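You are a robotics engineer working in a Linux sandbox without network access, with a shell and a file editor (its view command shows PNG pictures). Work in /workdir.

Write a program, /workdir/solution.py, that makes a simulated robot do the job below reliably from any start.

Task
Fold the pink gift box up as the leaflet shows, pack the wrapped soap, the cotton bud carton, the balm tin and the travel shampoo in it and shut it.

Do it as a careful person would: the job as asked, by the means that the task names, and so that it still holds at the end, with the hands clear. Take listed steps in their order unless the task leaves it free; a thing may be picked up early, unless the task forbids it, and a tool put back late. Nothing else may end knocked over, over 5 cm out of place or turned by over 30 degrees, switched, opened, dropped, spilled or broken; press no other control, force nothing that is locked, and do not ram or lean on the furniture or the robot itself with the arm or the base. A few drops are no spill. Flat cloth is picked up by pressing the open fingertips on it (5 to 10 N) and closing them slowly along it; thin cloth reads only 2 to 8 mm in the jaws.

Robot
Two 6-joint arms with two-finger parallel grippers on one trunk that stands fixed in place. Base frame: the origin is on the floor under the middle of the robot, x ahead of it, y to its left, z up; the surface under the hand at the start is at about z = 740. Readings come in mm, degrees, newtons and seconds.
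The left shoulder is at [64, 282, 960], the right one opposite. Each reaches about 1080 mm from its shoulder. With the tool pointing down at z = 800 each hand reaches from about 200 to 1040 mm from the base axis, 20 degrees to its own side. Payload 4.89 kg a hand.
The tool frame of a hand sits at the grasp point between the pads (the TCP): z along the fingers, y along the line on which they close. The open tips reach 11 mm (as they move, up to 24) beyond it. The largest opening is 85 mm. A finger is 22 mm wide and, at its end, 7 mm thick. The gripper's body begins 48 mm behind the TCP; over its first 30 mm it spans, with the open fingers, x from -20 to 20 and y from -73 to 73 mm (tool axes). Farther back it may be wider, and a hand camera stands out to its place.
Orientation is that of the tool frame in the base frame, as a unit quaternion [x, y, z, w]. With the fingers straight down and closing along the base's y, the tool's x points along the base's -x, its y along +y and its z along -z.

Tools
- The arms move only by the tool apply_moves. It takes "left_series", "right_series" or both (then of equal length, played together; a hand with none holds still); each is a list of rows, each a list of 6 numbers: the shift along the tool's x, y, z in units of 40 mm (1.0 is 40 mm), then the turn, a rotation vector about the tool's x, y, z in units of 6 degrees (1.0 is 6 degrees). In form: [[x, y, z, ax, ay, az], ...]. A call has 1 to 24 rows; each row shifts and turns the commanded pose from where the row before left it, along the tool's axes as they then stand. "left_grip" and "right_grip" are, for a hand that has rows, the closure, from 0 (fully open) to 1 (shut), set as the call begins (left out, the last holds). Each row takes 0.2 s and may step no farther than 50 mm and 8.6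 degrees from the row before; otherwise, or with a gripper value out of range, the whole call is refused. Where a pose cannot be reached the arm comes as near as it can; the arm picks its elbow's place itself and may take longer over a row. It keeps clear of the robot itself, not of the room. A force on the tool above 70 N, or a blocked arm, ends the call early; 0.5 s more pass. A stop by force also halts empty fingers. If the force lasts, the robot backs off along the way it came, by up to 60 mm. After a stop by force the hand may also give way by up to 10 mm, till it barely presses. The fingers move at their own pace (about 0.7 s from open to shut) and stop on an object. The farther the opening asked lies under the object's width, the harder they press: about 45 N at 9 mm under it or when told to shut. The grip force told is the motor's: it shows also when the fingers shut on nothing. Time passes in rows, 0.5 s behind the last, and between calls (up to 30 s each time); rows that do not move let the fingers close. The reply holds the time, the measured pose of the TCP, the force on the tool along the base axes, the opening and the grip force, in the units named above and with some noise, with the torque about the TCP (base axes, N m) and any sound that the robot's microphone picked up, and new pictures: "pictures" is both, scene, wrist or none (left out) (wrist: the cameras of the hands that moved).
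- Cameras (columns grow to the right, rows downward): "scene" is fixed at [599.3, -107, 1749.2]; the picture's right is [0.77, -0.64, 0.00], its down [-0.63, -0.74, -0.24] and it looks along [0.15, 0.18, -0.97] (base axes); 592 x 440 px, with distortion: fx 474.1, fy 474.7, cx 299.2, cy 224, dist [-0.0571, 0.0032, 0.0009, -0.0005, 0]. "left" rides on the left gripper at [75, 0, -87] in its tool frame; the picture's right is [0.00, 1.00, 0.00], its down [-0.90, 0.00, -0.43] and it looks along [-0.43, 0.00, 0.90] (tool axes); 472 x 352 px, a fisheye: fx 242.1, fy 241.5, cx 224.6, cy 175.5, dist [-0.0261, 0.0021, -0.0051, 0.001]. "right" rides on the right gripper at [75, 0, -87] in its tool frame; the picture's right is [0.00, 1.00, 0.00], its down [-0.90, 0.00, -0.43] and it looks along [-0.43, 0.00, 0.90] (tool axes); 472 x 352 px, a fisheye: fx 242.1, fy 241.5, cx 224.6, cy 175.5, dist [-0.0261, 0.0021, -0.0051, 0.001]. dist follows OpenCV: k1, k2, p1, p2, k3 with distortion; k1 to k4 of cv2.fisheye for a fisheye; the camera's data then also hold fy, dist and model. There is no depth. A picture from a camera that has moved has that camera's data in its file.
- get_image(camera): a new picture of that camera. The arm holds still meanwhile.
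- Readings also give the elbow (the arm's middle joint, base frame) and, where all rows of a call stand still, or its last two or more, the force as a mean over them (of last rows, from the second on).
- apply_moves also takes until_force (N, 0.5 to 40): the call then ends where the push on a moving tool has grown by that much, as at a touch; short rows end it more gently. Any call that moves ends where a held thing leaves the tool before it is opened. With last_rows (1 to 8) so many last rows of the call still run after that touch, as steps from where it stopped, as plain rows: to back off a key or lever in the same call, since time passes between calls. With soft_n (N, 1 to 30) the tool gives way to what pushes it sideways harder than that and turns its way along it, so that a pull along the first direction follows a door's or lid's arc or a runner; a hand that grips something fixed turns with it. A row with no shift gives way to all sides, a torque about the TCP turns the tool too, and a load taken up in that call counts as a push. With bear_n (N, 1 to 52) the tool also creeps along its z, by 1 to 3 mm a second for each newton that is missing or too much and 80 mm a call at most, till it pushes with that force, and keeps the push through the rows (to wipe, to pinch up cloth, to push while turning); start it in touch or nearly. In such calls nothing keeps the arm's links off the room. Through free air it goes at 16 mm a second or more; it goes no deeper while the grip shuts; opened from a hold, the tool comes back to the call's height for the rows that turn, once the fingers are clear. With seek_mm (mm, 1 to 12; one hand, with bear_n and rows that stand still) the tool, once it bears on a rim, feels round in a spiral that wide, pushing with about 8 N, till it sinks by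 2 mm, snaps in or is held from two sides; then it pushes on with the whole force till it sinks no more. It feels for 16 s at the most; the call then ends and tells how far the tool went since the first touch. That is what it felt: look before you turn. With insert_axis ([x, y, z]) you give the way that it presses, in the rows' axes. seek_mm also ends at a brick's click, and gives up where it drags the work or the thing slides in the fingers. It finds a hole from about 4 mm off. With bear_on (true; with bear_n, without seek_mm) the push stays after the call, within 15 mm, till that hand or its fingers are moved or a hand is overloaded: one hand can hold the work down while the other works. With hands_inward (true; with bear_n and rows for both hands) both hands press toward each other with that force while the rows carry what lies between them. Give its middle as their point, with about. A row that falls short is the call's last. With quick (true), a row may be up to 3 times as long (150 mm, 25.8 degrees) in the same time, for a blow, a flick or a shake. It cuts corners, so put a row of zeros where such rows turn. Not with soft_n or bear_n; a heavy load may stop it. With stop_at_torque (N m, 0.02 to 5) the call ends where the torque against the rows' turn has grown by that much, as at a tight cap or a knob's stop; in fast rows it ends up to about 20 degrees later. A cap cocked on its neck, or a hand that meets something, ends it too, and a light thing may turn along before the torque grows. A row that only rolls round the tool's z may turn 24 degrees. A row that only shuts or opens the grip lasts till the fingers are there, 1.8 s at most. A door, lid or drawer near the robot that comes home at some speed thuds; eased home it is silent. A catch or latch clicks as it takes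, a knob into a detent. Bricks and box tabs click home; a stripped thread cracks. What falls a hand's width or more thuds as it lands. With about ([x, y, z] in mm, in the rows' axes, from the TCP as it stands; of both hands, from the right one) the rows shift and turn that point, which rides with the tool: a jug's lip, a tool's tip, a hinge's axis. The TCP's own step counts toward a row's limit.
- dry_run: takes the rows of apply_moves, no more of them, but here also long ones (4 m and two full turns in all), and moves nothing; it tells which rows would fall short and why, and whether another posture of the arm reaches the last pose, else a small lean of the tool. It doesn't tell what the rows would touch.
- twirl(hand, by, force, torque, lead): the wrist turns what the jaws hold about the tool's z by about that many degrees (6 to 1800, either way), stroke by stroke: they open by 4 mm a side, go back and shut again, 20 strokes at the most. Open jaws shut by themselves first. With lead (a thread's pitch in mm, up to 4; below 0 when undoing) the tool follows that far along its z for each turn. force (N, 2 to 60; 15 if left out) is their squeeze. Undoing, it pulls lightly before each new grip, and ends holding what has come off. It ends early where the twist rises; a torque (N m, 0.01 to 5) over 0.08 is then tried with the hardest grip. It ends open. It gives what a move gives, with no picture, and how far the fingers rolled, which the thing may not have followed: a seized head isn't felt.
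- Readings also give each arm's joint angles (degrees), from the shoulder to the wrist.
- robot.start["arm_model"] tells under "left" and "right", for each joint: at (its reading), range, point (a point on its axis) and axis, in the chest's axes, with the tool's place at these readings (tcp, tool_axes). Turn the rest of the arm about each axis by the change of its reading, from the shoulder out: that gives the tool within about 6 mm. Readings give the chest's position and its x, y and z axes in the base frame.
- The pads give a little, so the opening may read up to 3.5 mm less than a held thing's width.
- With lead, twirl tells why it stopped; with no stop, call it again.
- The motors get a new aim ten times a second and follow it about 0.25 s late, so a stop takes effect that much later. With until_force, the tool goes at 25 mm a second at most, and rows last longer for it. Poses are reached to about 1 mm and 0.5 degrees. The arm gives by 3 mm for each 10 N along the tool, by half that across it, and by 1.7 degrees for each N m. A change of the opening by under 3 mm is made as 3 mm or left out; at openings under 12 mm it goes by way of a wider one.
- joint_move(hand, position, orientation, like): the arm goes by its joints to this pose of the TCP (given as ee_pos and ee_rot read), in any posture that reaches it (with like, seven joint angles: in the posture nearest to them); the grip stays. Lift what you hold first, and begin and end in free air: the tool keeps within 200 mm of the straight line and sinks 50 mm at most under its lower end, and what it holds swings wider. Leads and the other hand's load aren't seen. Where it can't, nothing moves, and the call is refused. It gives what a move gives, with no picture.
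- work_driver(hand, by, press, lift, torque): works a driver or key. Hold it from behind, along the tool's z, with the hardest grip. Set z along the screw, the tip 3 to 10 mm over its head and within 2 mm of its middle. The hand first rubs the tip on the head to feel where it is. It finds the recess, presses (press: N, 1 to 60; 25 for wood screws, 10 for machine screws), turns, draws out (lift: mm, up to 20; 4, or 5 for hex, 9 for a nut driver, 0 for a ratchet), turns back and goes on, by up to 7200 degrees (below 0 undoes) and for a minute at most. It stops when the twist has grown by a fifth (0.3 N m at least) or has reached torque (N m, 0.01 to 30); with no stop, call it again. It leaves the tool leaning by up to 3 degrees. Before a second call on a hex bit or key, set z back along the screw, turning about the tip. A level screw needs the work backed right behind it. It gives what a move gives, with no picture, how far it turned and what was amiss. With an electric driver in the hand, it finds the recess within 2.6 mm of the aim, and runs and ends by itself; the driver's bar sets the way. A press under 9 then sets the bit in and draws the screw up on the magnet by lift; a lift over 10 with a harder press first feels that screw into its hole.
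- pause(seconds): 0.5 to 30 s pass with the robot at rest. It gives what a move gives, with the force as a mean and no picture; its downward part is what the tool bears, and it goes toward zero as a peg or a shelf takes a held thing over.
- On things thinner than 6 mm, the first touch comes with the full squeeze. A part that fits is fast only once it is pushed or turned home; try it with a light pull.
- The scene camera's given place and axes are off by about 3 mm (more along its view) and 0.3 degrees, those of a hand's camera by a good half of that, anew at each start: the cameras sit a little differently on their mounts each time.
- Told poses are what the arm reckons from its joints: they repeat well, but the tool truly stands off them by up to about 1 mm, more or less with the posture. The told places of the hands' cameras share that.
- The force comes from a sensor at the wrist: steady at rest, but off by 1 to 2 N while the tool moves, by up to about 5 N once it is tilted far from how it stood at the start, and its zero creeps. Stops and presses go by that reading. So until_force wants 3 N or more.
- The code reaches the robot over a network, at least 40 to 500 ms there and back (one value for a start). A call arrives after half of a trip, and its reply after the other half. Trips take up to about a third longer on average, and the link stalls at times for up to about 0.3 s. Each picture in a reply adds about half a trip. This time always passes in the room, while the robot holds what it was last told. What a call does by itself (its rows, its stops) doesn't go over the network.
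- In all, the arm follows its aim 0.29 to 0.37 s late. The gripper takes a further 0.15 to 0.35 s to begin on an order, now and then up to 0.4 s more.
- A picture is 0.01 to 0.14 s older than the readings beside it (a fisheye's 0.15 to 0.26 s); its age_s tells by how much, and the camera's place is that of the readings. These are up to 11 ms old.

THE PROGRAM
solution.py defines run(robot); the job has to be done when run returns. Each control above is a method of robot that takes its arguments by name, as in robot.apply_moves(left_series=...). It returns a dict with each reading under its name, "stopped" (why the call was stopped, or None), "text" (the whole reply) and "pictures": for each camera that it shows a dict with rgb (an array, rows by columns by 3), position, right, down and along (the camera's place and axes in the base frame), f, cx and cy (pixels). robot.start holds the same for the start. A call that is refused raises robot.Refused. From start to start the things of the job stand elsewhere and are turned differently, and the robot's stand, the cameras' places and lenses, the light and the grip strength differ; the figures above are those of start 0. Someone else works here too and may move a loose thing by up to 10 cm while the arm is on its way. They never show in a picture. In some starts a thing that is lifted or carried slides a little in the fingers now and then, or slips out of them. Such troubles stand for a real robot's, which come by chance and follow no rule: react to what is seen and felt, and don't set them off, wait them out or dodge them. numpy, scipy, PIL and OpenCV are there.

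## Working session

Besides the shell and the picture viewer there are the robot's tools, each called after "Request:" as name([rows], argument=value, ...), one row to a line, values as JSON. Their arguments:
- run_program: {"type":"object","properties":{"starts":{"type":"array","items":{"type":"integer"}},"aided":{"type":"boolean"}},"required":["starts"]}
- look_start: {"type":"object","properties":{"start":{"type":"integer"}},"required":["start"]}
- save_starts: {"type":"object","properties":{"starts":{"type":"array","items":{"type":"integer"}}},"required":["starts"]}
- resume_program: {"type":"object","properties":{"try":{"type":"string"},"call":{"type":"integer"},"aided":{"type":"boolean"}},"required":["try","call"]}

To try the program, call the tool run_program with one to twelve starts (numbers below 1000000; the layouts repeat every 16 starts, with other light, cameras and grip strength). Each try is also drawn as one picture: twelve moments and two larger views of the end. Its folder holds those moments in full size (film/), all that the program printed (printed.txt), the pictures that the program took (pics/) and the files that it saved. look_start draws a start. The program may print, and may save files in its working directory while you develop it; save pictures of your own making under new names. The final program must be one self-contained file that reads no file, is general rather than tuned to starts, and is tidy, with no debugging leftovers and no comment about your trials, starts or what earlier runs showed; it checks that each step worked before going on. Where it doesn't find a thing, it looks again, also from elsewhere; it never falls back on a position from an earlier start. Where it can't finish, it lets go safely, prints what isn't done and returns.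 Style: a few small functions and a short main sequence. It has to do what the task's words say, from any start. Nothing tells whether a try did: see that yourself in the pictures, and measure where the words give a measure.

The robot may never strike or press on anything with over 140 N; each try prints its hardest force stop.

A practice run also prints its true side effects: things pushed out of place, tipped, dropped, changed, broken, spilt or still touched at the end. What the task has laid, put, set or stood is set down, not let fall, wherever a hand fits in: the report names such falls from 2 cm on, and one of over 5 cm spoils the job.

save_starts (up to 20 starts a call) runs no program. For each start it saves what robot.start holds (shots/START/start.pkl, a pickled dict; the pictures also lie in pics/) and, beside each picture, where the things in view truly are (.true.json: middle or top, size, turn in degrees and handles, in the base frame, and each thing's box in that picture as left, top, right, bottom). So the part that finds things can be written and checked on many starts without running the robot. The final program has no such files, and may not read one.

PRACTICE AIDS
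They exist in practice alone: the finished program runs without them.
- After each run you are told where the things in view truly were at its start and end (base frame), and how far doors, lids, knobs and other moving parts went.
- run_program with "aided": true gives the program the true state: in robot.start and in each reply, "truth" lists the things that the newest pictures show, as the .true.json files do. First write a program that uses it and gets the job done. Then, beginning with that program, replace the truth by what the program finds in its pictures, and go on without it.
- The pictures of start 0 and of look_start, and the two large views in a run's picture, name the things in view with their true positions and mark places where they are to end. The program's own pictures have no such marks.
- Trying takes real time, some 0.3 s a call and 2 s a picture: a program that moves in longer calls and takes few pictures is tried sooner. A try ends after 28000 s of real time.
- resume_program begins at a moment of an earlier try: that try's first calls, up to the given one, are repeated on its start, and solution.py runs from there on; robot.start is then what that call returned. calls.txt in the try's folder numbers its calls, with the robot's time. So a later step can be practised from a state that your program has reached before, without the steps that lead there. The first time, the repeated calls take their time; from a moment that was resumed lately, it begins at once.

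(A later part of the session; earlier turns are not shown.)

```bash
cd /workdir && cat src/a_base.py src/c_fold.py
```

```text
"""Folds the pink gift box as the leaflet shows, packs the four gifts in it and shuts it.

Units are mm, degrees and newtons. The box frame has its origin on the table under the middle of
the base panel, Y toward the lid and Z up; side +1 lies at +X. The box is worked at a station by
the table's near edge with its lid toward the robot, so that a finger can get under the lid.
Card springs back, so each crease is bent past the angle that it is to keep.
"""
from collections import namedtuple
from itertools import takewhile

import cv2
import numpy as np
from scipy.optimize import minimize
from scipy.spatial.transform import Rotation

TABLE = 740
HANDS = ('left', 'right')
HAND_AT = {1: 'left', -1: 'right'}
UP = np.array([0., 0., 1.])
CAMERA_MOUNT = np.array([75., 0., -87.])
CLEAR = 125       # fingertip height for moves over the open tray
HALF_CARD = 1.45  # half the card's thickness
HALF_FINGER = 11  # half a finger's width


class Unfinished(Exception):
    """The job cannot be carried on."""


class Interrupted(Unfinished):
    """A move did not end as planned; the step may be tried again."""


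# ---------------------------------------------------------------- geometry

def vec(*values):
    return np.array(values, float)


def cs(angle):
    return vec(np.cos(np.radians(angle)), np.sin(np.radians(angle)))


def wrap(angle, period=360):
    return (angle + period / 2) % period - period / 2


def turn(axis, angle):
    return cv2.Rodrigues(np.radians(angle) * np.asarray(axis, float))[0]


def hand(camera, lean=0, toward=None):
    """Fingers down, the camera at this azimuth, the wrist leaning toward an azimuth."""
    toward = camera if toward is None else toward
    return turn([*cs(toward + 90), 0], lean) @ turn(UP, camera) @ np.diag([1., -1., -1.])


def reach(opening):
    """How far the fingertips stand beyond the tool's centre point."""
    return np.interp(opening, (0, 17, 43, 64, 85), (23.8, 24.3, 22.1, 18.2, 10.9))


def over(pose, height):
    """The same pose with shut fingertips at this height above the table."""
    return vec(*pose[0][:2], TABLE + reach(0) + height), pose[1]


def raised(pose, by):
    return pose[0] + UP * by, pose[1]


class Frame:
    """A place on the table, turned about the vertical."""

    def __init__(self, x, y, yaw):
        self.xy, self.yaw = vec(x, y), yaw
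        self.origin, self.axes = vec(x, y, TABLE), turn(UP, yaw)

    def world(self, points):
        return self.origin + np.asarray(points, float) @ self.axes.T

    def local(self, points):
        return (points - self.origin) @ self.axes

    def tip(self, point, attitude, opening=0):
        """The tool pose that puts the middle of the fingertips at a point of this frame."""
        return self.world(point - attitude[:, 2] * reach(opening)), self.axes @ attitude


WORLD = Frame(0, 0, 0)


def panel(parent, pivot, crease, outline):
    corners = np.array(outline, float)
    rim = np.linspace(corners, np.roll(corners, -1, 0), 3, endpoint=False, axis=1).reshape(-1, 2)
    faces = [np.column_stack([rim, np.full(len(rim), z)]) for z in (0, 2 * HALF_CARD)]
    return parent, vec(*pivot, HALF_CARD), vec(*crease, 0), np.array(faces)


def strip(half, near, far):
    return [(-half, near), (half, near), (half, far), (-half, far)]


def side_panels(s):
    def mirror(*outline):
        return [(s * x, y) for x, y in outline]

    def ear(e, end):
        return panel(('side', s), (0, 66 * e), (e, 0), mirror(
            (83.5, 66 * e), (124.5, 66 * e), (124.5, (end - 20) * e), (113.5, end * e), (83.5, end * e)))

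    return {
        ('side', s): panel('base', (81.5 * s, 0), (0, -s),
                           mirror((81.5, -66), (126.5, -66), (126.5, 66), (81.5, 66))),
        ('back ear', s): ear(1, 118.5),
        ('front ear', s): ear(-1, 123.5),
        ('wing', s): panel('lid', (77 * s, 0), (0, -s),
                           mirror((77, 120), (88, 124), (100, 137), (113.3, 161), (113.3, 221), (77, 235))),
    }


PANELS = {
    'base': panel(None, (0, 0), (1, 0), strip(81.5, -69.2, 69.1)),
    'front': panel('base', (0, -69.2), (-1, 0), strip(81.5, -69.2, -114.2)),
    'rim': panel('front', (0, -114.2), (-1, 0), strip(78, -114.2, -121.1)),
    'inner': panel('rim', (0, -121.1), (-1, 0), strip(78, -121.1, -164.5)),
    'back': panel('base', (0, 69.1), (1, 0), strip(81.5, 69.1, 114.1)),
    'lid': panel('back', (0, 114.1), (1, 0), strip(77, 114.1, 242.1)),
    'flap': panel('lid', (0, 242.1), (1, 0), [(71.5, 242.1), (60, 279), (-60, 279), (-71.5, 242.1)]),
    **side_panels(1), **side_panels(-1),
}


class Box(Frame):
    """The box's place and the angles of its creases."""

    def __init__(self, x, y, yaw, angles=None):
        super().__init__(x, y, yaw)
        self.angles = {**dict.fromkeys(PANELS, 0), **(angles or {})}

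    def faces(self):
        """The outlines of both faces of every panel, in the robot's frame."""
        placed, outlines = {None: (self.axes, self.origin)}, []
        for name, (parent, pivot, crease, faces) in PANELS.items():
            axes, origin = placed[parent]
            bent = axes @ turn(crease, self.angles[name])
            placed[name] = bent, origin + (axes - bent) @ pivot
            outlines.extend(faces @ bent.T + placed[name][1])
        return outlines


# ---------------------------------------------------------------- arms

class Arms:
    """Leads the hands through tool poses (position, axes) given in the robot's frame."""

    def __init__(self, robot):
        self.robot, self.reply = robot, robot.start
        self.aim = {h: self.pose(h) for h in HANDS}
        self.mount = dict.fromkeys(HANDS, CAMERA_MOUNT)

    def pose(self, h):
        return np.array(self.reply[h + '_ee_pos']), Rotation.from_quat(self.reply[h + '_ee_rot']).as_matrix()

    def force(self, h):
        return np.array(self.reply[h + '_contact_force'])

    def opening(self, h):
        return self.reply[h + '_gripper_width']

    def grips(self, h):
        return self.reply[h + '_grasp_force'] > 6

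    def pause(self, seconds):
        self.reply = self.robot.pause(seconds=seconds)

    def cut(self, ways, mm):
        """Cuts the hands' ways, side by side, into steps that are short enough for a row."""
        at, steps = self.aim, []
        for i in range(max(map(len, ways.values()))):
            to = {h: way[min(i, len(way) - 1)] for h, way in ways.items()}
            shift = {h: to[h][0] - at[h][0] for h in ways}
            spin = {h: Rotation.from_matrix(at[h][1].T @ to[h][1]).as_rotvec(degrees=True) for h in ways}
            size = max(max(np.linalg.norm(shift[h]) / mm, np.linalg.norm(spin[h]) / 7) for h in ways)
            count = max(1, int(np.ceil(size - 1e-6)))
            steps += [{h: (at[h][0] + shift[h] * k / count, at[h][1] @ turn(spin[h], k / count)) for h in ways}
                      for k in range(1, count + 1)]
            at = to
        return steps

    def rows(self, h, steps):
        poses = [self.aim[h]] + [step[h] for step in steps]
        return [[*map(float, axes.T @ (q - p) / 40),
                 *map(float, Rotation.from_matrix(axes.T @ later).as_rotvec(degrees=True) / 6)]
                for (p, axes), (q, later) in zip(poses, poses[1:])]

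    def go(self, ways, mm=40, opening=None, **options):
        """Moves each hand through its pose or list of poses. Tells whether a touch ended the move."""
        ways = {h: [way] if isinstance(way, tuple) else way for h, way in ways.items()}
        if opening is not None:
            options.update({h + '_grip': float(1 - opening / 85) for h in ways})
        steps = self.cut(ways, mm)
        for first in range(0, len(steps), 24):
            part = steps[first:first + 24]
            self.reply = self.robot.apply_moves(**{h + '_series': self.rows(h, part) for h in ways}, **options)
            self.aim = {**self.aim, **part[-1]}
            short = max(np.linalg.norm(self.pose(h)[0] - self.aim[h][0]) for h in ways) > 25
            if self.reply['stopped'] or short:
                self.aim.update({h: self.pose(h) for h in ways})
                if self.reply['stopped'] and 'until_force' in options:
                    return True
                raise Interrupted(self.reply['stopped'] or 'a hand could not reach its place')
        return False

    def rise(self, *hands, height=CLEAR):
        """Lifts hands straight up into free air, where they stand exactly at their aim."""
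        self.go({h: over(self.aim[h], height) for h in hands})
        for h in hands:
            if np.linalg.norm(self.pose(h)[0] - self.aim[h][0]) > 1.8:
                self.aim[h] = self.pose(h)

    def touch(self, h, pose, depth=10):
        """Feels downward for what lies at about this pose."""
        self.go({h: raised(pose, 6)}, mm=20)
        if not self.go({h: raised(pose, -depth)}, mm=3, until_force=4):
            raise Interrupted('a finger found nothing to press on')

    def hold(self, h, pose, force):
        """Presses down at this pose and keeps pressing while the other hand works."""
        self.touch(h, pose)
        self.go({h: [raised(self.aim[h], -force / 3.5)] * 4}, mm=5, bear_n=force, bear_on=True,
                insert_axis=(self.aim[h][1].T @ -UP).tolist())

    def let_go(self):
        """Sets down whatever a hand still holds."""
        for h in HANDS:
            if self.grips(h) and self.opening(h) > 25:
                self.go({h: over(self.aim[h], 0)}, mm=5, until_force=4)
                self.go({h: self.aim[h]}, opening=min(85, self.opening(h) + 8))

    def look(self, *hands):
        """Views from the cameras of these hands, once they are at rest."""
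        self.pause(.5)
        return [View({**self.picture(h), 'position': self.pose(h)[0] + self.pose(h)[1] @ self.mount[h]})
                for h in hands]

    def picture(self, camera):
        return self.robot.get_image(camera=camera)['pictures'][camera]


# ---------------------------------------------------------------- folding

class Crease:
    """A fold line of the flat card: a point on it, the azimuth of the free edge and its distance."""

    def __init__(self, x, y, azimuth, length):
        self.at, self.out, self.length = vec(x, y, 0), vec(*cs(azimuth), 0), length

    def point(self, u, z):
        return self.at + self.out * u + UP * z


def outward(s):
    return 90 - 90 * s


def on_face(radius, angle):
    """The point (out, up) on the outer face of a panel that stands at this angle."""
    return radius * cs(angle) + HALF_CARD * (cs(angle - 90) + (0, 1))


def feel_edge(arms, box, h, crease, attitude, level, floor=0):
    """Feels for a panel's free edge. Returns the pose that puts the finger's face at (out, up)."""
    def finger(u, z):
        return box.tip(crease.point(u, z), attitude)

    arms.go({h: finger(crease.length + 19, level)})
    if not arms.go({h: finger(crease.length, level)}, mm=1.5, until_force=3.5):
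        raise Interrupted('a finger missed the edge of the card')
    offset = (arms.aim[h][0] - finger(crease.length, 0)[0]) @ box.axes @ crease.out
    return lambda u, z: finger(u + offset, z + floor)


def arc(face, radius, top):
    return [face(*radius * cs(a)) for a in np.linspace(0, top, int(top / 4) + 1)]


def prise(arms, box, h, crease, attitude, top, angle):
    """Bends a flat panel up by friction at its edge, so that the edge then stays off the table."""
    length = crease.length
    beside = box.tip(crease.point(length + 19, 2), attitude)
    if angle > 20:
        arms.go({h: beside}, mm=20)
        return lambda u, z: box.tip(crease.point(u + HALF_FINGER, z), attitude)
    arms.touch(h, beside, 7)
    floor = arms.aim[h][0][2] - beside[0][2] + 2
    face = feel_edge(arms, box, h, crease, attitude, floor + 1.2, floor)
    bite = [face(length + 3, 0), face(length + 2, -1)] + [face(length - 5.5, -1)] * 2
    arms.go({h: bite + arc(face, length - 5.5, top)[1:]}, mm=3 + length / 50)
    arms.go({h: arc(face, length - 2.7, top)[:1:-1] + [face(length + 4, length / 8), face(length + 4, 0)]}, mm=8)
    return face


def fold_panel(arms, box, name, crease):
    """Folds a side or a wing right over and lets it spring back upright."""
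    h, length = HAND_AT[name[1]], crease.length
    top = np.degrees(np.arcsin(17 / length))
    face = prise(arms, box, h, crease, hand(outward(name[1])), top, box.angles[name])
    slope = [cs(a) * (length - 3.5, length) - (0, .13 * length) for a in np.linspace(7, 62, 10)]
    arms.go({h: [face(u, max(z, 0)) for u, z in slope]}, mm=5)
    arms.go({h: [face(*on_face(.76 * length, a)) for a in np.linspace(90, 161, 6)]}, mm=6)
    arms.pause(8)
    back = [face(*on_face(.76 * length, a)) for a in np.linspace(161, 90, 4)]
    arms.go({h: back + [face(.6 * length, .76 * length)]}, mm=10)


def hold_base(arms, box, s):
    """The hand of side s gets ready while the other one presses the base down."""
    holder = box.tip(vec(-42 * s, 0, 6), hand(outward(-s), 20))
    arms.go({HAND_AT[s]: box.tip(vec(145 * s, 0, CLEAR), hand(outward(s))), HAND_AT[-s]: over(holder, CLEAR)},
            opening=0)
    arms.hold(HAND_AT[-s], holder, 32)


def fold_side(arms, box, s):
    hold_base(arms, box, s)
    fold_panel(arms, box, ('side', s), Crease(81.5 * s, 0, outward(s), 45))


def sweep_ear(arms, box, s, e, top, dwell):
    """Sweeps the back (e = 1) or front (e = -1) ear of an upright side inward."""
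    h, attitude = HAND_AT[s], hand(outward(s) - 40 * s * e)

    def behind(angle, gap=0):
        cos, sin = cs(angle)
        normal = vec(s * cos, e * sin, 0)
        finger = np.abs(normal @ attitude[:, :2]) @ (HALF_FINGER, 8)
        on_ear = vec(81.5 * s - 38 * s * sin, 66 * e + 38 * e * cos, 16)
        return box.tip(on_ear + normal * (HALF_CARD + gap + finger), attitude)

    arms.go({h: [over(behind(-45, 20), 75), behind(-45, 20)]})
    arms.go({h: [behind(a, max(0, 4 - a / 4)) for a in np.linspace(-45, top, 14)]}, mm=14)
    arms.pause(dwell)
    arms.go({h: [behind(a) for a in np.linspace(top, 70, 5)] + [behind(55, 12), over(behind(55, 12), 75)]}, mm=25)


def fold_ears(arms, box, s):
    hold_base(arms, box, s)
    for name, e, top, dwell in (('back ear', 1, 165, 8), ('front ear', -1, 150, 4)):
        if box.angles[name, s] < 60:
            sweep_ear(arms, box, s, e, top, dwell)
    nudge = ((30, 75), (30, 28), (0, 28), (0, 28), (20, 28))
    arms.go({HAND_AT[s]: [box.tip(vec(s * (92.5 + u), 0, z), hand(outward(s))) for u, z in nudge]}, mm=25)


FRONT = Crease(15, -69.2, -90, 94.6)


def hold_for_front(arms, box, attitude):
    holder = box.tip(vec(-8, 35, 6), hand(150, 25, 125))
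    arms.go({'left': box.tip(FRONT.point(113, CLEAR), attitude), 'right': over(holder, CLEAR)}, opening=0)
    arms.hold('right', holder, 32)


def raise_front(arms, box):
    hold_for_front(arms, box, hand(90))
    face = prise(arms, box, 'left', FRONT, hand(90), 30, 2 * box.angles['front'])
    arms.go({'left': arc(face, 90, 55)}, mm=6)
    arms.go({'left': [face(30, 76), face(-4, 76)]}, mm=7)
    arms.pause(5)
    arms.go({'left': [face(30, 72), face(80, 60)]}, mm=15)


def roll_front(arms, box):
    """Rolls the inner wall over the ears, pinches it to the front wall and presses its tabs home."""
    def outer(u, z, opening):
        return box.tip(FRONT.point(u - opening / 2, z), hand(0), opening)

    def inner(*places):
        return [outer(u + 34, z, 34) for u, z in places]

    hold_for_front(arms, box, hand(0))
    arms.go({'left': inner((88, 100), (88, 58))}, opening=34)
    arms.go({'left': inner((64, 58), (33, 72), (8, 80), (-6, 78), (-17, 69), (-23, 58), (-24, 49))}, mm=6)
    arms.go({'left': inner((-25, 40), (-25, 30), (-24, 14))}, mm=5, until_force=25)
    arms.go({'left': [outer(HALF_CARD, 14, 24)] * 2}, opening=22)
    lifting = ((14, 22), (15, 20), (16, 18), (17, 15), (18, 12), (20, 10), (20, 10))
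    arms.go({'left': [outer(HALF_CARD, z, opening) for z, opening in lifting]}, opening=6)
    arms.go({'left': [outer(HALF_CARD, 14, 10)] * 2})
    arms.go({'left': [outer(HALF_CARD, 14, 10)] * 2}, opening=24)
    arms.rise('left', height=80)
    rim = box.tip(vec(0, -65, 50), hand(0))
    arms.go({'left': [over(rim, 80)] * 3}, opening=0)
    arms.hold('left', rim, 30)


def hold_tray(arms, box, waiting):
    """The left hand presses the base down while the right one goes to its waiting poses."""
    holder = box.tip(vec(30, 0, 6), hand(-45, 25))
    arms.go({'left': over(holder, CLEAR), 'right': waiting}, opening=0)
    arms.hold('left', holder, 25)


def raise_back(arms, box):
    """A leaning finger under the overhanging edge of the lid swings back wall and lid up."""
    winged = box.angles['wing', -1] > 45
    edge, radii = (78.5, (163, 160)) if winged else (70.5, (175, 190))
    attitude = hand(0, 33, 180)

    def under(angle, out=0):
        u, z = on_face(np.interp(angle, (0, 90), radii), angle)
        overlap = np.interp(angle, (0, 90), (20, 30))
        return box.tip(vec(-edge - out, 77.1 + u, z) + attitude @ (-HALF_FINGER, 0, overlap), attitude)

    hold_tray(arms, box, [box.tip(vec(-160, 140, 190), hand(90)), over(under(0, 35), CLEAR)])
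    arms.go({'right': [under(-2, 35), under(-2)]}, mm=25)
    arms.go({'right': [under(a) for a in np.linspace(0, 45, 10)]}, mm=20)
    arms.go({'right': [under(a) for a in np.linspace(50, 96, 10)]}, mm=25)
    if winged:
        arms.pause(8)
    away = [under(25, 45), over(under(25, 45), 190), box.tip(vec(-160, 140, 190), hand(90))]
    arms.go({'right': [under(a) for a in np.linspace(85, 25, 7)] + away})


def lid_holder(box, s):
    return box.tip(vec(-20 * s, 167, 9), hand(outward(-s), 30, 90 + 110 * s))


def fold_flap(arms, box):
    """Presses the lid flat and folds the flap only part way: its spring is what holds the lid shut."""
    attitude, flap = hand(90, 20, 0), Crease(-20, 242.1, 90, 37)
    hold_tray(arms, box, over(lid_holder(box, 1), 175))
    arms.hold('right', lid_holder(box, 1), 38)
    arms.rise('left', height=170)
    arms.go({'left': [box.tip(point, attitude) for point in (vec(130, 300, 170), flap.point(57, 60))]})
    face = feel_edge(arms, box, 'left', flap, attitude, -8)
    arms.go({'left': [face(*cs(a) * (32.5, 37) - (0, 8)) for a in np.linspace(0, 62, 11)]}, mm=5)
    arms.go({'left': face(*on_face(25, 100))}, mm=6)
    arms.go({'left': [face(42, 28), face(42, 70)]}, mm=15)
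    arms.go({'left': box.tip(vec(135, 300, 70), hand(0))})


def fold_wing(arms, box, s):
    wing, holder = Crease(77 * s, 167, outward(s), 36.3), lid_holder(box, s)
    arms.go({HAND_AT[s]: box.tip(wing.point(55, CLEAR), hand(outward(s))), HAND_AT[-s]: over(holder, CLEAR)},
            opening=0)
    arms.hold(HAND_AT[-s], holder, 38)
    fold_panel(arms, box, ('wing', s), wing)


# ---------------------------------------------------------------- shutting

SHUT_AT = 35      # X at which both hands work on the lid
SHUT_OPENING = 78
TUCKING = hand(90, 35, 0)


def pusher(box, u, z, roll=90, lean=0):
    """Shut fingers behind the back wall's crease, pushing forward."""
    return box.tip(vec(SHUT_AT, 69.1 + u + np.interp(roll, (90, 135, 180), (11, 13, 8)), z), hand(roll, lean, 90))


def on_lid(box, ajar, radius, roll, lean):
    return pusher(box, *on_face(radius, 180 - ajar) + (0, 45 - 8 * cs(lean)[1]), roll, lean)


def straddle(box, y, z, lean):
    """Open fingers, the rear one at (y, z) behind the back wall and the front one on the lid."""
    y, z = (y, z) + cs(180 - lean) * SHUT_OPENING / 2
    return box.tip(vec(SHUT_AT, y, z), hand(180, lean, 90), SHUT_OPENING)


def cage(box, ajar, y=70):
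    return straddle(box, y, 37, ajar + np.degrees(np.arcsin(11 * cs(ajar)[0] / SHUT_OPENING)))


def tucker(box, y, z):
    return box.tip(vec(SHUT_AT - 6.5, y - HALF_FINGER, z + 4.6), TUCKING)


def on_flap(box, ajar, bend):
    return tucker(box, *(69.1, 45) + 128 * cs(180 - ajar) + on_face(27, 180 - ajar + bend))


def bring_lid_over(arms, box):
    """The left hand holds the tray's corner while the right one swings the lid forward and cages it."""
    corner = box.tip(vec(64, -66, 52), TUCKING)
    arms.go({'left': over(corner, 150), 'right': [box.tip(vec(-130, 234, 200), hand(110)), pusher(box, 165, 200)]},
            opening=0)
    arms.hold('left', corner, 22)
    swing = [pusher(box, *172 * cs(a) - (0, 13)) for a in np.linspace(35, 90, 10)]
    arms.go({'right': [pusher(box, 165, 85)] + swing}, mm=25)
    keys = [*np.linspace((90, 110, 90, 0), (65, 100, 90, 0), 4), *np.linspace((60, 95, 105, 4), (36, 72, 180, 26), 7)]
    arms.go({'right': [on_lid(box, *key) for key in keys]}, mm=14)
    arms.go({'right': [straddle(box, 80, 58, 26)] * 2}, mm=8, opening=SHUT_OPENING)
    arms.go({'right': [cage(box, 30, 80), cage(box, 30, 72)]}, mm=8)


def shut(arms, box):
    """The left hand tucks the flap in behind the front wall while the right one lowers the lid."""
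    bring_lid_over(arms, box)
    arms.go({'left': [raised(arms.aim['left'], 12), box.tip(vec(85, -110, 70), TUCKING)]})
    arms.rise('left')
    arms.go({'left': tucker(box, -72, 125), 'right': cage(box, 30)})
    way = {ajar: on_flap(box, ajar, bend) for ajar, bend in ((30, 40), (29, 55), (27, 70), (24, 85), (21, 100))}
    way.update({ajar: tucker(box, y, z) for ajar, y, z in ((19, -52.5, 62), (16, -54, 57), (13, -56, 54), (9, -59, 54))})
    arms.go({'left': list(way.values()), 'right': [cage(box, ajar) for ajar in way]}, mm=5)
    arms.go({'left': [tucker(box, -80, 62), tucker(box, -100, 110)]}, mm=15)
    arms.go({'right': cage(box, 3)}, mm=5)
    arms.go({'right': cage(box, -1)}, mm=5, until_force=15)
    arms.pause(8)
    position, axes = arms.aim['right']
    arms.go({'right': (position + box.axes @ (0, 8, 12), axes)}, mm=3)
```

```bash
cd /workdir && cat src/d_job.py src/dev.py
```

```text
# ---------------------------------------------------------------- moving things

BLANK_MIDDLE = 57  # Y of the flat blank's middle
BITE = 6           # height of the fingertips above a gift's underside
CARRY = 30         # height of a carried gift above the table


def posed_by_middle(x, y, yaw):
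    return Frame(*vec(x, y) - BLANK_MIDDLE * cs(yaw + 90), yaw)


def route(box, station):
    """Places of the box on its way to the station: it is drawn clear of the leaflet before it turns."""
    swing = wrap(station.yaw - box.yaw)
    x, y = station.world((0, BLANK_MIDDLE, 0))[:2]
    pivot = (x, y) if abs(swing) < 45 else (x + 35, 0)
    keys = [(*box.world((0, BLANK_MIDDLE, 0))[:2], box.yaw), (*pivot, box.yaw), (*pivot, box.yaw + swing),
            (x, y, box.yaw + swing)]
    legs = [np.linspace(a, b, 1 + int(np.linalg.norm(np.subtract(a, b) * (1, 1, 4)) / 20 + 1))[1:]
            for a, b in zip(keys, keys[1:])]
    return [posed_by_middle(*key) for key in np.vstack(legs)]


def draggers(box, station):
    """Where and how both hands press on the box, and the box's azimuth on which the left one stands."""
    if box.angles['side', 1] > 45:
        return {HAND_AT[s]: (vec(48 * s, 0, 0), hand(outward(s), 20)) for s in (1, -1)}, 0
    swing = wrap(station.yaw - box.yaw)
    azimuth = round((90 - box.yaw - 10 * np.sign(swing)) / 90) * 90 % 360
    points = {0: (104, 0), 90: (0, 200), 180: (-104, 0), 270: (0, -105)}
    return {HAND_AT[s]: (vec(*points[(azimuth + outward(s)) % 360], 0), hand(azimuth + 90)) for s in (1, -1)}, azimuth


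def drag(arms, box, station):
    """Two fingertips draw the box along its route, as far as the hands can turn. Returns its place."""
    fingers, azimuth = draggers(box, station)

    def at(place, z):
        return {h: place.tip(point + UP * z, attitude) for h, (point, attitude) in fingers.items()}

    arms.go(at(box, CLEAR), opening=0)
    seen = fit_box(arms.look(*HANDS), box)[1]
    if np.linalg.norm(seen.xy - box.xy) > 12 or abs(wrap(seen.yaw - box.yaw)) > 4:
        return seen
    arms.go(at(box, 12))
    arms.go(at(box, 1 - 1.5 * (box.angles['side', 1] < 45)), mm=3)
    way = list(takewhile(lambda place: abs(wrap(place.yaw + azimuth - 90)) < 57, route(box, station)))
    arms.go({h: [at(place, 1 - 1.5 * (box.angles['side', 1] < 45))[h] for place in way] for h in HANDS}, mm=25)
    return Box(*way[-1].xy, way[-1].yaw, box.angles)


def room(box, station, points):
    """How far points lie from what the box sweeps on its route and the hands need at the station."""
    def outside(place, half, front):
        x, y, _ = place.local(np.column_stack([points, np.zeros(len(points))])).T
        return np.hypot(np.maximum(abs(x) - half, 0), np.maximum(abs(y - (280 - front) / 2) - (280 + front) / 2, 0))

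    return np.min([outside(station, 165, 195)] + [outside(place, 127, 166) for place in route(box, station)], axis=0)


def stand_by(s):
    return WORLD.tip(vec(600, 300 * s, 220), hand(180 - 60 * s))


def gripping(name, place, s, height):
    """The pose of the hand of side s across a gift whose underside is at this height."""
    gift, easy = GIFTS[name], 180 - 30 * s
    camera = easy + wrap(place.yaw - easy, 180) if gift.length > gift.width else 180
    return WORLD.tip(vec(*place.xy, height + BITE), hand(camera), gift.width)


def pick_up(arms, name, place, s):
    """Closes in on a gift by sight, grips it gently and lifts it."""
    h, width = HAND_AT[s], GIFTS[name].width
    arms.go({h: gripping(name, place, s, 150), HAND_AT[-s]: stand_by(-s)}, opening=85)
    for height in (90, 30, 30, 30):
        arms.go({h: gripping(name, place, s, height)})
        aimed, place = place, find_gift(arms.look(h), name, place.xy)
        miss = np.inf if place is None else np.linalg.norm(place.xy - aimed.xy)
        if miss > (150 if height > 30 else 25):
            raise Interrupted(f'the {name} is no longer where it was')
        if height == 30 and miss < 6:
            break
    arms.go({h: [gripping(name, place, s, 20)] * 3}, opening=width + 20)
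    if arms.go({h: gripping(name, place, s, 0)}, mm=5, until_force=6):
        raise Interrupted(f'a finger met something beside the {name}')
    arms.go({h: arms.aim[h]}, opening=width - 3)
    if not arms.grips(h) or abs(arms.opening(h) - width) > 6:
        arms.go({h: arms.aim[h]}, opening=width + 20)
        raise Interrupted(f'the {name} is not in the fingers')
    arms.go({h: raised(arms.aim[h], CARRY)}, mm=15)


def set_down(arms, name, h, pose):
    """Lowers the gift till it rests, at about this pose, and lets go of it."""
    arms.go({h: raised(pose, -5)}, mm=3, until_force=3.5)
    arms.go({h: [arms.aim[h]] * 2}, opening=GIFTS[name].width + 5)
    arms.go({h: raised(arms.aim[h], 22)}, mm=11)


def push_back(arms, box, name, h, attitude):
    """The back of a shut finger pushes a gift that lies across the tray to its home."""
    gift = GIFTS[name]
    start, end = (vec(gift.home[0], y - gift.width / 2 - 13.5, 9) for y in (gift.drop[1] - 6, gift.home[1]))
    arms.go({h: [raised(box.tip(start, attitude), 24)] * 3}, opening=0)
    arms.go({h: [box.tip(start, attitude), box.tip(end, attitude), box.tip(end - (0, 5, 0), attitude)]}, mm=6)


def put_in(arms, box, name, s):
    """Carries the held gift over the tray's side, lowers it where there is room and slides it home."""
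    h, gift = HAND_AT[s], GIFTS[name]
    attitude = hand(gift.lengthwise or outward(s))
    pushed = gift.home[1] - gift.drop[1] > 20
    gate = box.tip(vec(200 * s, -60, CARRY + BITE), attitude, gift.width)
    arms.go({h: gate}, mm=30)
    seen = find_gift(arms.look(h), name, gate[0][:2], 70, CARRY)
    offset = (seen.origin - gate[0]) @ gate[1][:, 0] * attitude[:, 0] if seen else 0

    def above(xy, z):
        return box.tip(vec(*xy, 2 * HALF_CARD + BITE + z) - offset, attitude, gift.width)

    arms.go({h: [raised(gate, 65 - CARRY), above(gift.drop, 62)]}, mm=25)
    if arms.go({h: above(gift.drop, 7)}, mm=5, until_force=4) and arms.aim[h][0][2] > above(gift.drop, 15)[0][2]:
        arms.go({h: [above(gift.drop, 62), raised(gate, 65 - CARRY), raised(gate, 10 - CARRY)]}, mm=25)
        set_down(arms, name, h, raised(gate, -CARRY))
        raise Interrupted(f'the {name} met something on its way in')
    rest = gift.drop if pushed else gift.home
    arms.go({h: above(rest, 7)}, mm=8)
    set_down(arms, name, h, above(rest, 0))
    if pushed:
        push_back(arms, box, name, h, attitude)


# ---------------------------------------------------------------- the job

LOOKOUTS = ((500, 280, 15), (700, 280, 0), (600, 150, 0), (560, 360, 10))


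class Bench:
    """Keeps track of the box, its station and the gifts that are still to be packed."""

    def __init__(self, arms):
        self.arms = arms
        self.box = self.search('pink gift box', find_blank, 2)
        self.gifts = {name: find_gift(self.views, name) for name in GIFTS}
        edge = find_table_edge(self.views) or self.search("table's edge", find_table_edge)
        self.station = Frame(edge + 205, np.interp(edge, (295, 345, 420), (90, 60, 0)), 90)
        for name in GIFTS:
            self.gifts[name] = self.gifts[name] or self.search_gift(name)

    def search(self, what, find, least=1):
        """Looks from one lookout after another till something is found."""
        arms, self.views = self.arms, []
        arms.rise(*HANDS, height=260)
        for count, (x, y, lean) in enumerate(LOOKOUTS, 1):
            arms.go({HAND_AT[s]: WORLD.tip(vec(x, y * s, 290), hand(180, lean, 0)) for s in (1, -1)}, opening=85)
            if arms.mount['left'] is CAMERA_MOUNT:
                arms.mount = {h: true_mount(view, arms.pose(h)) for h, view in zip(HANDS, arms.look(*HANDS))}
            self.views += arms.look(*HANDS) + [View(arms.picture('scene'))]
            found = count >= least and find(self.views)
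            if found:
                return found
        raise Unfinished(f'the {what} was not found')

    def search_gift(self, name):
        return self.search(name, lambda views: find_gift(views, name))

    def watch(self, angles=()):
        """Looks at the box from both sides; its creases may by now have these angles."""
        arms, before, angles = self.arms, self.box, dict(angles)
        arms.rise(*HANDS, height=190)
        place = Frame(*before.xy, 90)
        arms.go({HAND_AT[s]: place.tip(vec(130 * s, 50, 190), hand(outward(s), 20)) for s in (1, -1)}, opening=0)
        views = arms.look(*HANDS)
        guesses = [Box(*before.xy, before.yaw, {**before.angles, **angles})] + [before] * bool(angles)
        self.box = min((fit_box(views, guess, list(angles)) for guess in guesses), key=lambda fit: fit[0])[1]
        self.views = views + [View(arms.picture('scene'))]
        self.gifts = {name: find_gift(self.views, name) or place for name, place in self.gifts.items()}

    def side_of(self, place):
        return 1 if place.xy[1] > self.station.xy[1] else -1

    def parking(self, name):
        """The nearest free spot for a gift that is in the way."""
        x = self.station.xy[0] - 205
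        spots = np.array([(x + dx, y) for dx in range(80, 361, 20) for y in range(-360, 361, 20)], float)
        others = [np.linalg.norm(spots - place.xy, axis=1) for other, place in self.gifts.items() if other != name]
        lack = np.maximum(65 - room(self.box, self.station, spots), 110 - np.min(others + [110 + 0 * spots[:, 0]], axis=0))
        return spots[np.argmin(np.linalg.norm(spots - self.gifts[name].xy, axis=1) + 30 * np.maximum(lack, 0))]

    def park(self, name):
        arms, spot = self.arms, self.parking(name)
        place = self.gifts[name]
        s = self.side_of(Frame(*(spot + place.xy) / 2, 0))
        h = HAND_AT[s]
        pick_up(arms, name, place, s)
        position, axes = arms.aim[h]
        there = vec(*spot, position[2] - CARRY), axes
        arms.go({h: [raised(there, CARRY), raised(there, 12)]}, mm=25)
        self.gifts[name] = Frame(*spot, place.yaw)
        set_down(arms, name, h, there)

    def attempt(self, action, *args):
        """Runs an action; a move that is interrupted leaves the next look to tell what to do."""
        try:
            return action(*args)
        except Interrupted as reason:
            print('Looking again:', reason)
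            self.arms.let_go()

    def make_ready(self):
        """Moves gifts out of the way and the box to its station, where need be."""
        for _ in range(14):
            near = [name for name, place in self.gifts.items()
                    if room(self.box, self.station, [place.xy])[0] < GIFTS[name].length / 2 + 12]
            off = np.abs([*self.box.xy - self.station.xy, wrap(self.box.yaw - 90)])
            if near:
                self.attempt(self.park, near[0])
            elif np.any(off > ((22, 40, 8) if self.box.angles['side', 1] > 45 else (6, 20, 3))):
                self.box = self.attempt(drag, self.arms, self.box, self.station) or self.box
            else:
                return
            self.watch()
        raise Unfinished('the box could not be brought to the edge of the table')

    def fold(self, what, action, args, goal):
        """Does a step till the creases are seen to have their angles, given with their tolerances."""
        for _ in range(3):
            self.make_ready()
            self.attempt(action, self.arms, self.box, *args)
            self.watch({name: angle for name, (angle, _) in goal.items()})
            if all(abs(self.box.angles[name] - angle) <= slack for name, (angle, slack) in goal.items()):
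                return
        raise Unfinished(f'{what} did not work')

    def packed(self, name):
        place = find_gift(self.views, name, self.box.xy, base=2 * HALF_CARD)
        return place is not None and np.all(np.abs(self.box.local(place.origin)[:2]) < (55, 45))

    def fetch(self, name):
        s = self.side_of(self.gifts[name])
        pick_up(self.arms, name, self.gifts[name], s)
        put_in(self.arms, self.box, name, s)

    def pack(self, name):
        for _ in range(4):
            self.make_ready()
            self.attempt(self.fetch, name)
            del self.gifts[name]
            self.watch()
            if self.packed(name):
                return
            self.gifts[name] = find_gift(self.views, name) or self.search_gift(name)
        raise Unfinished(f'packing the {name} did not work')


FOLDS = (
    *[('raising a side', fold_side, [s], {('side', s): (90, 20)}) for s in (1, -1)],
    *[('turning the ears in', fold_ears, [s], {('back ear', s): (90, 35), ('front ear', s): (90, 35)}) for s in (-1, 1)],
    ('raising the front wall', raise_front, [], {'front': (45, 25), 'rim': (25, 60), 'inner': (5, 60)}),
    ('rolling the front wall over', roll_front, [], {'front': (90, 10), 'rim': (90, 45), 'inner': (90, 45)}),
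    ('raising the back wall', raise_back, [], {'back': (45, 25)}),
    ('folding the flap', fold_flap, [], {'back': (4, 15), 'flap': (45, 25)}),
    *[('folding a wing', fold_wing, [s], {('wing', s): (93, 15)}) for s in (1, -1)],
    ('raising the lid', raise_back, [], {'back': (45, 20)}),
)
SHUTTING = ('shutting the lid', shut, [], {'back': (88, 10), 'lid': (93, 10), 'flap': (85, 45)})


def run(robot):
    arms = Arms(robot)
    try:
        bench = Bench(arms)
        for step in FOLDS:
            bench.fold(*step)
        for name in GIFTS:
            bench.pack(name)
        bench.fold(*SHUTTING)
        print('The box is folded, packed and shut.')
    except (Unfinished, robot.Refused) as reason:
        print('Not done:', reason)


# ======== dev
import pickle, time, traceback
np.set_printoptions(precision=1, suppress=True, linewidth=200)
LOG = open('log.txt', 'w'); TR = {}; N = [0, 0]
def log(*a): print(*a, file=LOG, flush=True)
SHORT = {'right lid wing':('wing',1),'left lid wing':('wing',-1),'right back ear':('back ear',1),'left back ear':('back ear',-1),'right front ear':('front ear',1),'left front ear':('front ear',-1),'right side':('side',1),'left side':('side',-1),'lid':'lid','back wall':'back','lid flap':'flap','front wall':'front','wall top':'rim','inner wall':'inner'}
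def nm(k): return k if isinstance(k, str) else ''.join(w[0] for w in k[0].split()) + '+-'[k[1] < 0]
class Spy:
    def __init__(s, robot): s.robot = robot; s.start = robot.start; s.Refused = robot.Refused; s.t = 0
    def __getattr__(s, name):
        def call(**kw):
            r = getattr(s.robot, name)(**kw); N[0] += 1; s.t = r.get('time_s', s.t)
            for t in r.get('truth', []) or []: TR[t['name']] = t
            extra = [l for l in r['text'].split('\n') if name != 'get_image' and not l.startswith(('time_s', 'left_', 'right_', 'chest', 'left joints', 'right joints', 'taken', 'head pan')) and 'changed by as much' not in l and l.strip()]
            if extra: log(f'   [{N[0]}] note:', ' / '.join(extra)[:260])
            F = max(np.linalg.norm(r.get(h + '_contact_force', 0)) for h in HANDS)
            if F > 48: log(f'   [{N[0]}] force {F:.0f}', [f.name for f in traceback.extract_stack()[-5:-1]])
            return r
        return call
def true_angles(): return {k: TR['pink gift box ' + n]['now'] for n, k in SHORT.items() if 'pink gift box ' + n in TR}
def gift_err(name, p):
    t = TR.get(name)
    return p and t and vec(*p.xy - t['centre'][:2], wrap(p.yaw - t['yaw'] - 90 * (name[0] == 't'), 180) * (name[0] != 'b'))
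LAST = {}
def report(b, tag, keys=()):
    t = TR.get('pink gift box'); A = true_angles(); x = b.box
    ch = {k: v for k, v in A.items() if abs(v - LAST.get(k, 0)) > 2.5 or k in keys}; LAST.update(ch)
    log(f'[{N[0]}] t={b.arms.robot.t:.0f} {tag} off{vec(*x.xy - b.station.xy, wrap(x.yaw - 90))}', t and f"err{vec(*x.xy - t['centre'][:2], wrap(x.yaw - t['yaw']))}" + (f" tilt{t['tilt']}" if t['tilt'] else ''),
        *[f'{nm(k)}={x.angles[k]:.0f}/{ch.get(k, np.nan):.0f}' for k in {**dict.fromkeys(keys), **ch}])
    pickle.dump(dict(pics=[v.camera for v in b.views], truth=dict(TR), box=(*x.xy, x.yaw, x.angles), keys=list(keys)), open(f'w{N[0]:03}.pkl', 'wb'))
def wrap_method(cls, name, after=None, before=None):
    f = getattr(cls, name)
    def g(self, *a, **k):
        if before: before(self, *a)
        r = f(self, *a, **k)
        if after: after(self, r, *a)
        return r
    setattr(cls, name, g)
wrap_method(Bench, 'watch', lambda b, r, ang=(): report(b, 'watch', dict(ang)))
def _init(b, r, arms):
    log('mount', *[m - CAMERA_MOUNT for m in arms.mount.values()], 'station', b.station.xy, *[gift_err(n, p) for n, p in b.gifts.items()]); report(b, 'survey')
wrap_method(Bench, '__init__', _init)
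def _attempt(self, action, *args):
    log(f'[{N[0]}] >', action.__name__, *[a for a in args if isinstance(a, (str, int))])
    try: return action(*args)
    except Interrupted as reason:
        log(f'[{N[0]}] INTERRUPTED', str(reason)[:200], [f.name + ':' + str(f.lineno) for f in traceback.extract_tb(reason.__traceback__)][1:]); print('Looking again:', reason); self.arms.let_go()
Bench.attempt = _attempt
_find = find_gift
def find_gift(views, name, near=None, radius=150, base=0):
    p = _find(views, name, near, radius, base)
    if near is not None:
        t = TR.get(name); log(f'   [{N[0]}] see {name[:6]} base{base:.0f}', gift_err(name, p), t and (t['centre'][2], t['tilt']))
        pickle.dump(dict(pics=[v.camera for v in views], truth=dict(TR), args=(name, near, radius, base)), open(f'g{N[0]:03}.pkl', 'wb'))
    return p
def inside(b):
    t = TR.get('pink gift box')
    if t:
        F = Frame(*t['centre'][:2], t['yaw'])
        log('   inside', *[f"{n[:4]}{vec(*F.local(np.array(TR[n]['centre'])), wrap(TR[n]['yaw'] - t['yaw'], 180), TR[n]['tilt']).round().astype(int)}" for n in GIFTS if n in TR and n not in b.gifts])
wrap_method(Bench, 'pack', lambda b, r, n: inside(b))
def resumed(robot, edge, box, angles, gifts=tuple(GIFTS)):
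    arms = Arms(Spy(robot)); b = Bench.__new__(Bench); b.arms = arms
    b.station = Frame(edge + 205, np.interp(edge, (295, 345, 420), (90, 60, 0)), 90); b.box = Box(*box, angles)
    b.gifts = {}; b.search('x', lambda v: 1, 1); b.gifts = {n: find_gift(b.views, n) for n in gifts}; b.watch(); return b
TRAY = {**{(n, s): 90 for n in ('side', 'back ear', 'front ear') for s in (1, -1)}, 'front': 90, 'rim': 90, 'inner': 90}
OPEN = {**TRAY, 'back': 45, 'flap': 45, ('wing', 1): 93, ('wing', -1): 93}
_run = run
def run(robot):
    t0 = time.time()
    try: experiment(robot)
    except Exception: log(traceback.format_exc()[-900:])
    log(f'real {time.time() - t0:.0f}s')
def experiment(robot): _run(Spy(robot))
```

```bash
cd /workdir && cat src/b_see.py
```

```text
# ---------------------------------------------------------------- seeing

# hue, tint: the range of hues and the least strength of its colour. coloured: the length of the
# coloured part. drop, home: where it is lowered into the tray and where it is set down.
Gift = namedtuple('Gift', 'length width height coloured hue tint lengthwise drop home')
GIFTS = {
    'wrapped soap': Gift(62, 40, 19, 62, (130, 190), .12, 90, (30, 10), (37, 24)),
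    'cotton bud carton': Gift(76, 38, 18, 76, (252, 290), .15, 0, (-29, 12), (-29, 36)),
    'balm tin': Gift(41, 41, 18, 41, (48, 71), .35, 90, (5, -28), (37, -31.5)),
    'travel shampoo': Gift(70, 34, 19, 56, (73, 95), .35, 0, (-32, -18), (-29, -18)),
}


class View:
    """A picture whose redness, yellowness and lightness are measured against the table's."""

    def __init__(self, picture):
        self.camera = picture
        smooth = cv2.GaussianBlur(picture['rgb'].astype(np.float32), (0, 0), .7)
        r, g, b = np.log(smooth + 4).transpose(2, 0, 1)
        self.colour = np.dstack([r - g, (r + g) / 2 - b, (r + g + b) / 3])
        ground = self.from_above(0, np.arange(450, 950, 10), np.arange(-480, 480, 10)).reshape(-1, 3)
        ground = ground[ground[:, 2] > np.nanpercentile(ground[:, 2], 80) - .5]
        self.colour -= np.median(ground[ground[:, 0] < np.percentile(ground[:, 0], 25) + .1], axis=0)
        pink = pinkness(self.colour) * np.clip(self.colour[..., 2] + 1.3, .25, 1)
        self.pink = cv2.resize(pink, None, fx=2, fy=2)

    def project(self, points):
        c = self.camera
        x, y, z = ((points - np.array(c['position'])) @ np.array(c[k]) for k in ('right', 'down', 'along'))
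        k = c.get('dist', np.zeros(5))
        if c.get('model') == 'fisheye':
            r = np.hypot(x, y) + 1e-9
            t = np.minimum(np.arctan2(r, z), 1.5)
            scale = t * np.polyval([*k[3::-1], 1], t * t) / r
            u, v = x * scale, y * scale
        else:
            x, y = (np.clip(a / np.maximum(z, 1), -1.6, 1.6) for a in (x, y))
            r2 = x * x + y * y
            scale = np.polyval([k[4], k[1], k[0], 1], r2)
            u = x * scale + 2 * k[2] * x * y + k[3] * (r2 + 2 * x * x)
            v = y * scale + 2 * k[3] * x * y + k[2] * (r2 + 2 * y * y)
        return np.stack([c['cx'] + c['f'] * u, c['cy'] + c.get('fy', c['f']) * v], -1)

    def from_above(self, height, xs, ys):
        """The colours on a level grid: rows by y, columns by x, nan outside the picture."""
        grid = np.dstack(np.broadcast_arrays(xs[None], ys[:, None], TABLE + height))
        return cv2.remap(self.colour, self.project(grid).astype(np.float32), None, cv2.INTER_LINEAR,
                         borderValue=(np.nan,) * 3)

    def cover(self, outlines):
        """How much more pink than other colour lies within these outlines."""
        mask = np.zeros(self.pink.shape, np.uint8)
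        pixels = np.round((self.project(np.vstack(outlines)) * 2 + .5) * 16).astype(np.int32)
        for polygon in np.split(pixels, np.cumsum([len(o) for o in outlines])[:-1]):
            cv2.fillPoly(mask, [polygon], 1, shift=4)
        return cv2.mean(self.pink, mask)[0] * cv2.countNonZero(mask)


def pinkness(colour):
    """From -1 for any other colour to 1 for the card's."""
    return np.clip((colour[..., 0] - np.maximum(colour[..., 1], .14)) / .1, -1, 1)


def true_mount(view, pose):
    """Where a hand's camera really sits, from where it sees the corners of the open fingertips."""
    def dark_run(x, y):
        points = np.dstack(np.broadcast_arrays(x, y, reach(85))) @ pose[1].T + pose[0]
        light = cv2.remap(view.colour[..., 2], view.project(points).astype(np.float32), None, cv2.INTER_LINEAR)
        rise = np.maximum(np.diff(np.exp(light).mean(axis=1)), 1e-6)
        return np.average(run[1:, 0] - .125, weights=rise ** 3)

    run = np.arange(0, 16, .25)[:, None]
    x = np.mean([dark_run(run, s * np.arange(46, 50)) for s in (1, -1)])
    one, other = (50 - dark_run(x - np.arange(4, 8), s * (50 - run)) for s in (1, -1))
    seen, real = vec(x, (one - other) / 2, reach(85)), vec(9.3, 0, reach(85))
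    mount = real - (seen - CAMERA_MOUNT) * 84.8 / (one + other)
    return mount if np.linalg.norm(mount - CAMERA_MOUNT) < 10 else CAMERA_MOUNT


def fit_box(views, guess, creases=(), stride=16):
    """Moves the box, and bends these creases, till its outline covers the pink best."""
    def model(values):
        return Box(values[0], values[1], values[2] / 3, {**guess.angles, **dict(zip(creases, values[3:]))})

    def misfit(values):
        outlines = model(values).faces()
        return 2 * np.abs(values - start)[3:].sum() - sum(view.cover(outlines) for view in views)

    values = start = vec(*guess.xy, guess.yaw * 3, *(guess.angles[name] for name in creases))
    for size in (stride, 4):
        simplex = values + size * np.eye(len(start) + 1, len(start), -1)
        best = minimize(misfit, values, method='Nelder-Mead',
                        options={'initial_simplex': simplex, 'xatol': size / 16, 'fatol': np.inf})
        values = best.x
    return best.fun, model(values)


def find_blank(views):
    """The flat blank, wherever it lies and however it is turned."""
    xs, ys = np.arange(100, 1200, 5), np.arange(-600, 600, 5)
    pink = np.any([pinkness(view.from_above(3, xs, ys)) > 0 for view in views], axis=0)
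    depth = cv2.distanceTransform(pink.astype(np.uint8), cv2.DIST_L2, 3) * 5
    if depth.max() < 60:
        return None
    rows, columns = np.nonzero(depth > 45)
    middle = vec(xs[columns].mean(), ys[rows].mean())
    guesses = [Box(*middle - 50 * cs(yaw + 90), yaw) for yaw in range(0, 360, 15)]
    guesses.sort(key=lambda box: -sum(view.cover(box.faces()) for view in views))
    return min((fit_box(views, box) for box in guesses[:4]), key=lambda fit: fit[0])[1]


def find_table_edge(views):
    """The x at which the dark floor gives way to the table."""
    xs, ys = np.arange(150, 620.), np.arange(-400, 400, 4)
    length = 0
    for view in views:
        colour = view.from_above(0, xs, ys)
        near, far = colour[:, :-8], colour[:, 8:]
        step = far[..., 2] - near[..., 2]
        length += 4 * np.where((step > .3) & (far[..., 2] > -.6) & (far[..., 0] < .14), step, 0).sum(axis=0)
    return xs[4:-4][length > .7 * length.max()].mean() if length.max() > 80 else None


def gift_outlines(view, gift, xs, ys, base):
    """Outlines on the grid of the patches that have this gift's colour and could be its footprint."""
    def patches(height):
        colour = view.from_above(height, xs, ys)
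        hue = np.degrees(np.arctan2(colour[..., 1], colour[..., 0])) % 360
        strong = (np.hypot(colour[..., 0], colour[..., 1]) > gift.tint) & (colour[..., 2] > -1.1)
        mask = (strong & (hue > gift.hue[0]) & (hue < gift.hue[1])).astype(np.uint8)
        mask = cv2.morphologyEx(mask, cv2.MORPH_CLOSE, np.ones((7, 7)))
        for contour in cv2.findContours(mask, cv2.RETR_EXTERNAL, cv2.CHAIN_APPROX_SIMPLE)[0]:
            cv2.fillConvexPoly(mask, cv2.convexHull(contour), 1)
        return mask

    mask = patches(base + gift.height)
    if gift.length > gift.width:
        mask &= patches(base)
    return cv2.findContours(mask, cv2.RETR_EXTERNAL, cv2.CHAIN_APPROX_SIMPLE)[0]


def sightings(view, gift, xs, ys, base):
    """Places where the view shows this gift, each with a measure of doubt."""
    cell = xs[1] - xs[0]
    for contour in gift_outlines(view, gift, xs, ys, base):
        (column, row), sides, yaw = cv2.minAreaRect(contour)
        width, length = (np.sort(sides) + 1) * cell
        wrong = np.hypot(length - gift.coloured, width - gift.width)
        if wrong < 16:
            place = Frame(xs[0] + column * cell, ys[0] + row * cell, yaw + 90 * (sides[0] < sides[1]))
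            distance = np.linalg.norm(place.origin - view.camera['position'])
            yield wrong + distance / 40, with_cap(view, gift, place, base)


def with_cap(view, gift, place, base):
    """The whole gift's place, where a white cap stands on one end of the coloured part."""
    def whiteness(end):
        x, y = place.xy + end * gift.length / 2 * cs(place.yaw)
        colour = view.from_above(base + gift.height - 3, x + np.arange(-3, 4), y + np.arange(-3, 4))
        return np.nan_to_num(colour[..., 2] - colour[..., 1]).mean()

    end = max((1, -1), key=whiteness)
    return Frame(*place.xy + end * (gift.length - gift.coloured) / 2 * cs(place.yaw), place.yaw)


def find_gift(views, name, near=None, radius=150, base=0):
    """The gift's place, sought near a point or else on the whole table, or None."""
    if near is None:
        xs, ys = np.arange(250, 1150, 2), np.arange(-580, 580, 2)
    else:
        xs, ys = (middle + np.arange(-radius, radius) for middle in near)
    found = [s for view in views for s in sightings(view, GIFTS[name], xs, ys, base)]
    return min(found, key=lambda s: s[0])[1] if found else None
```

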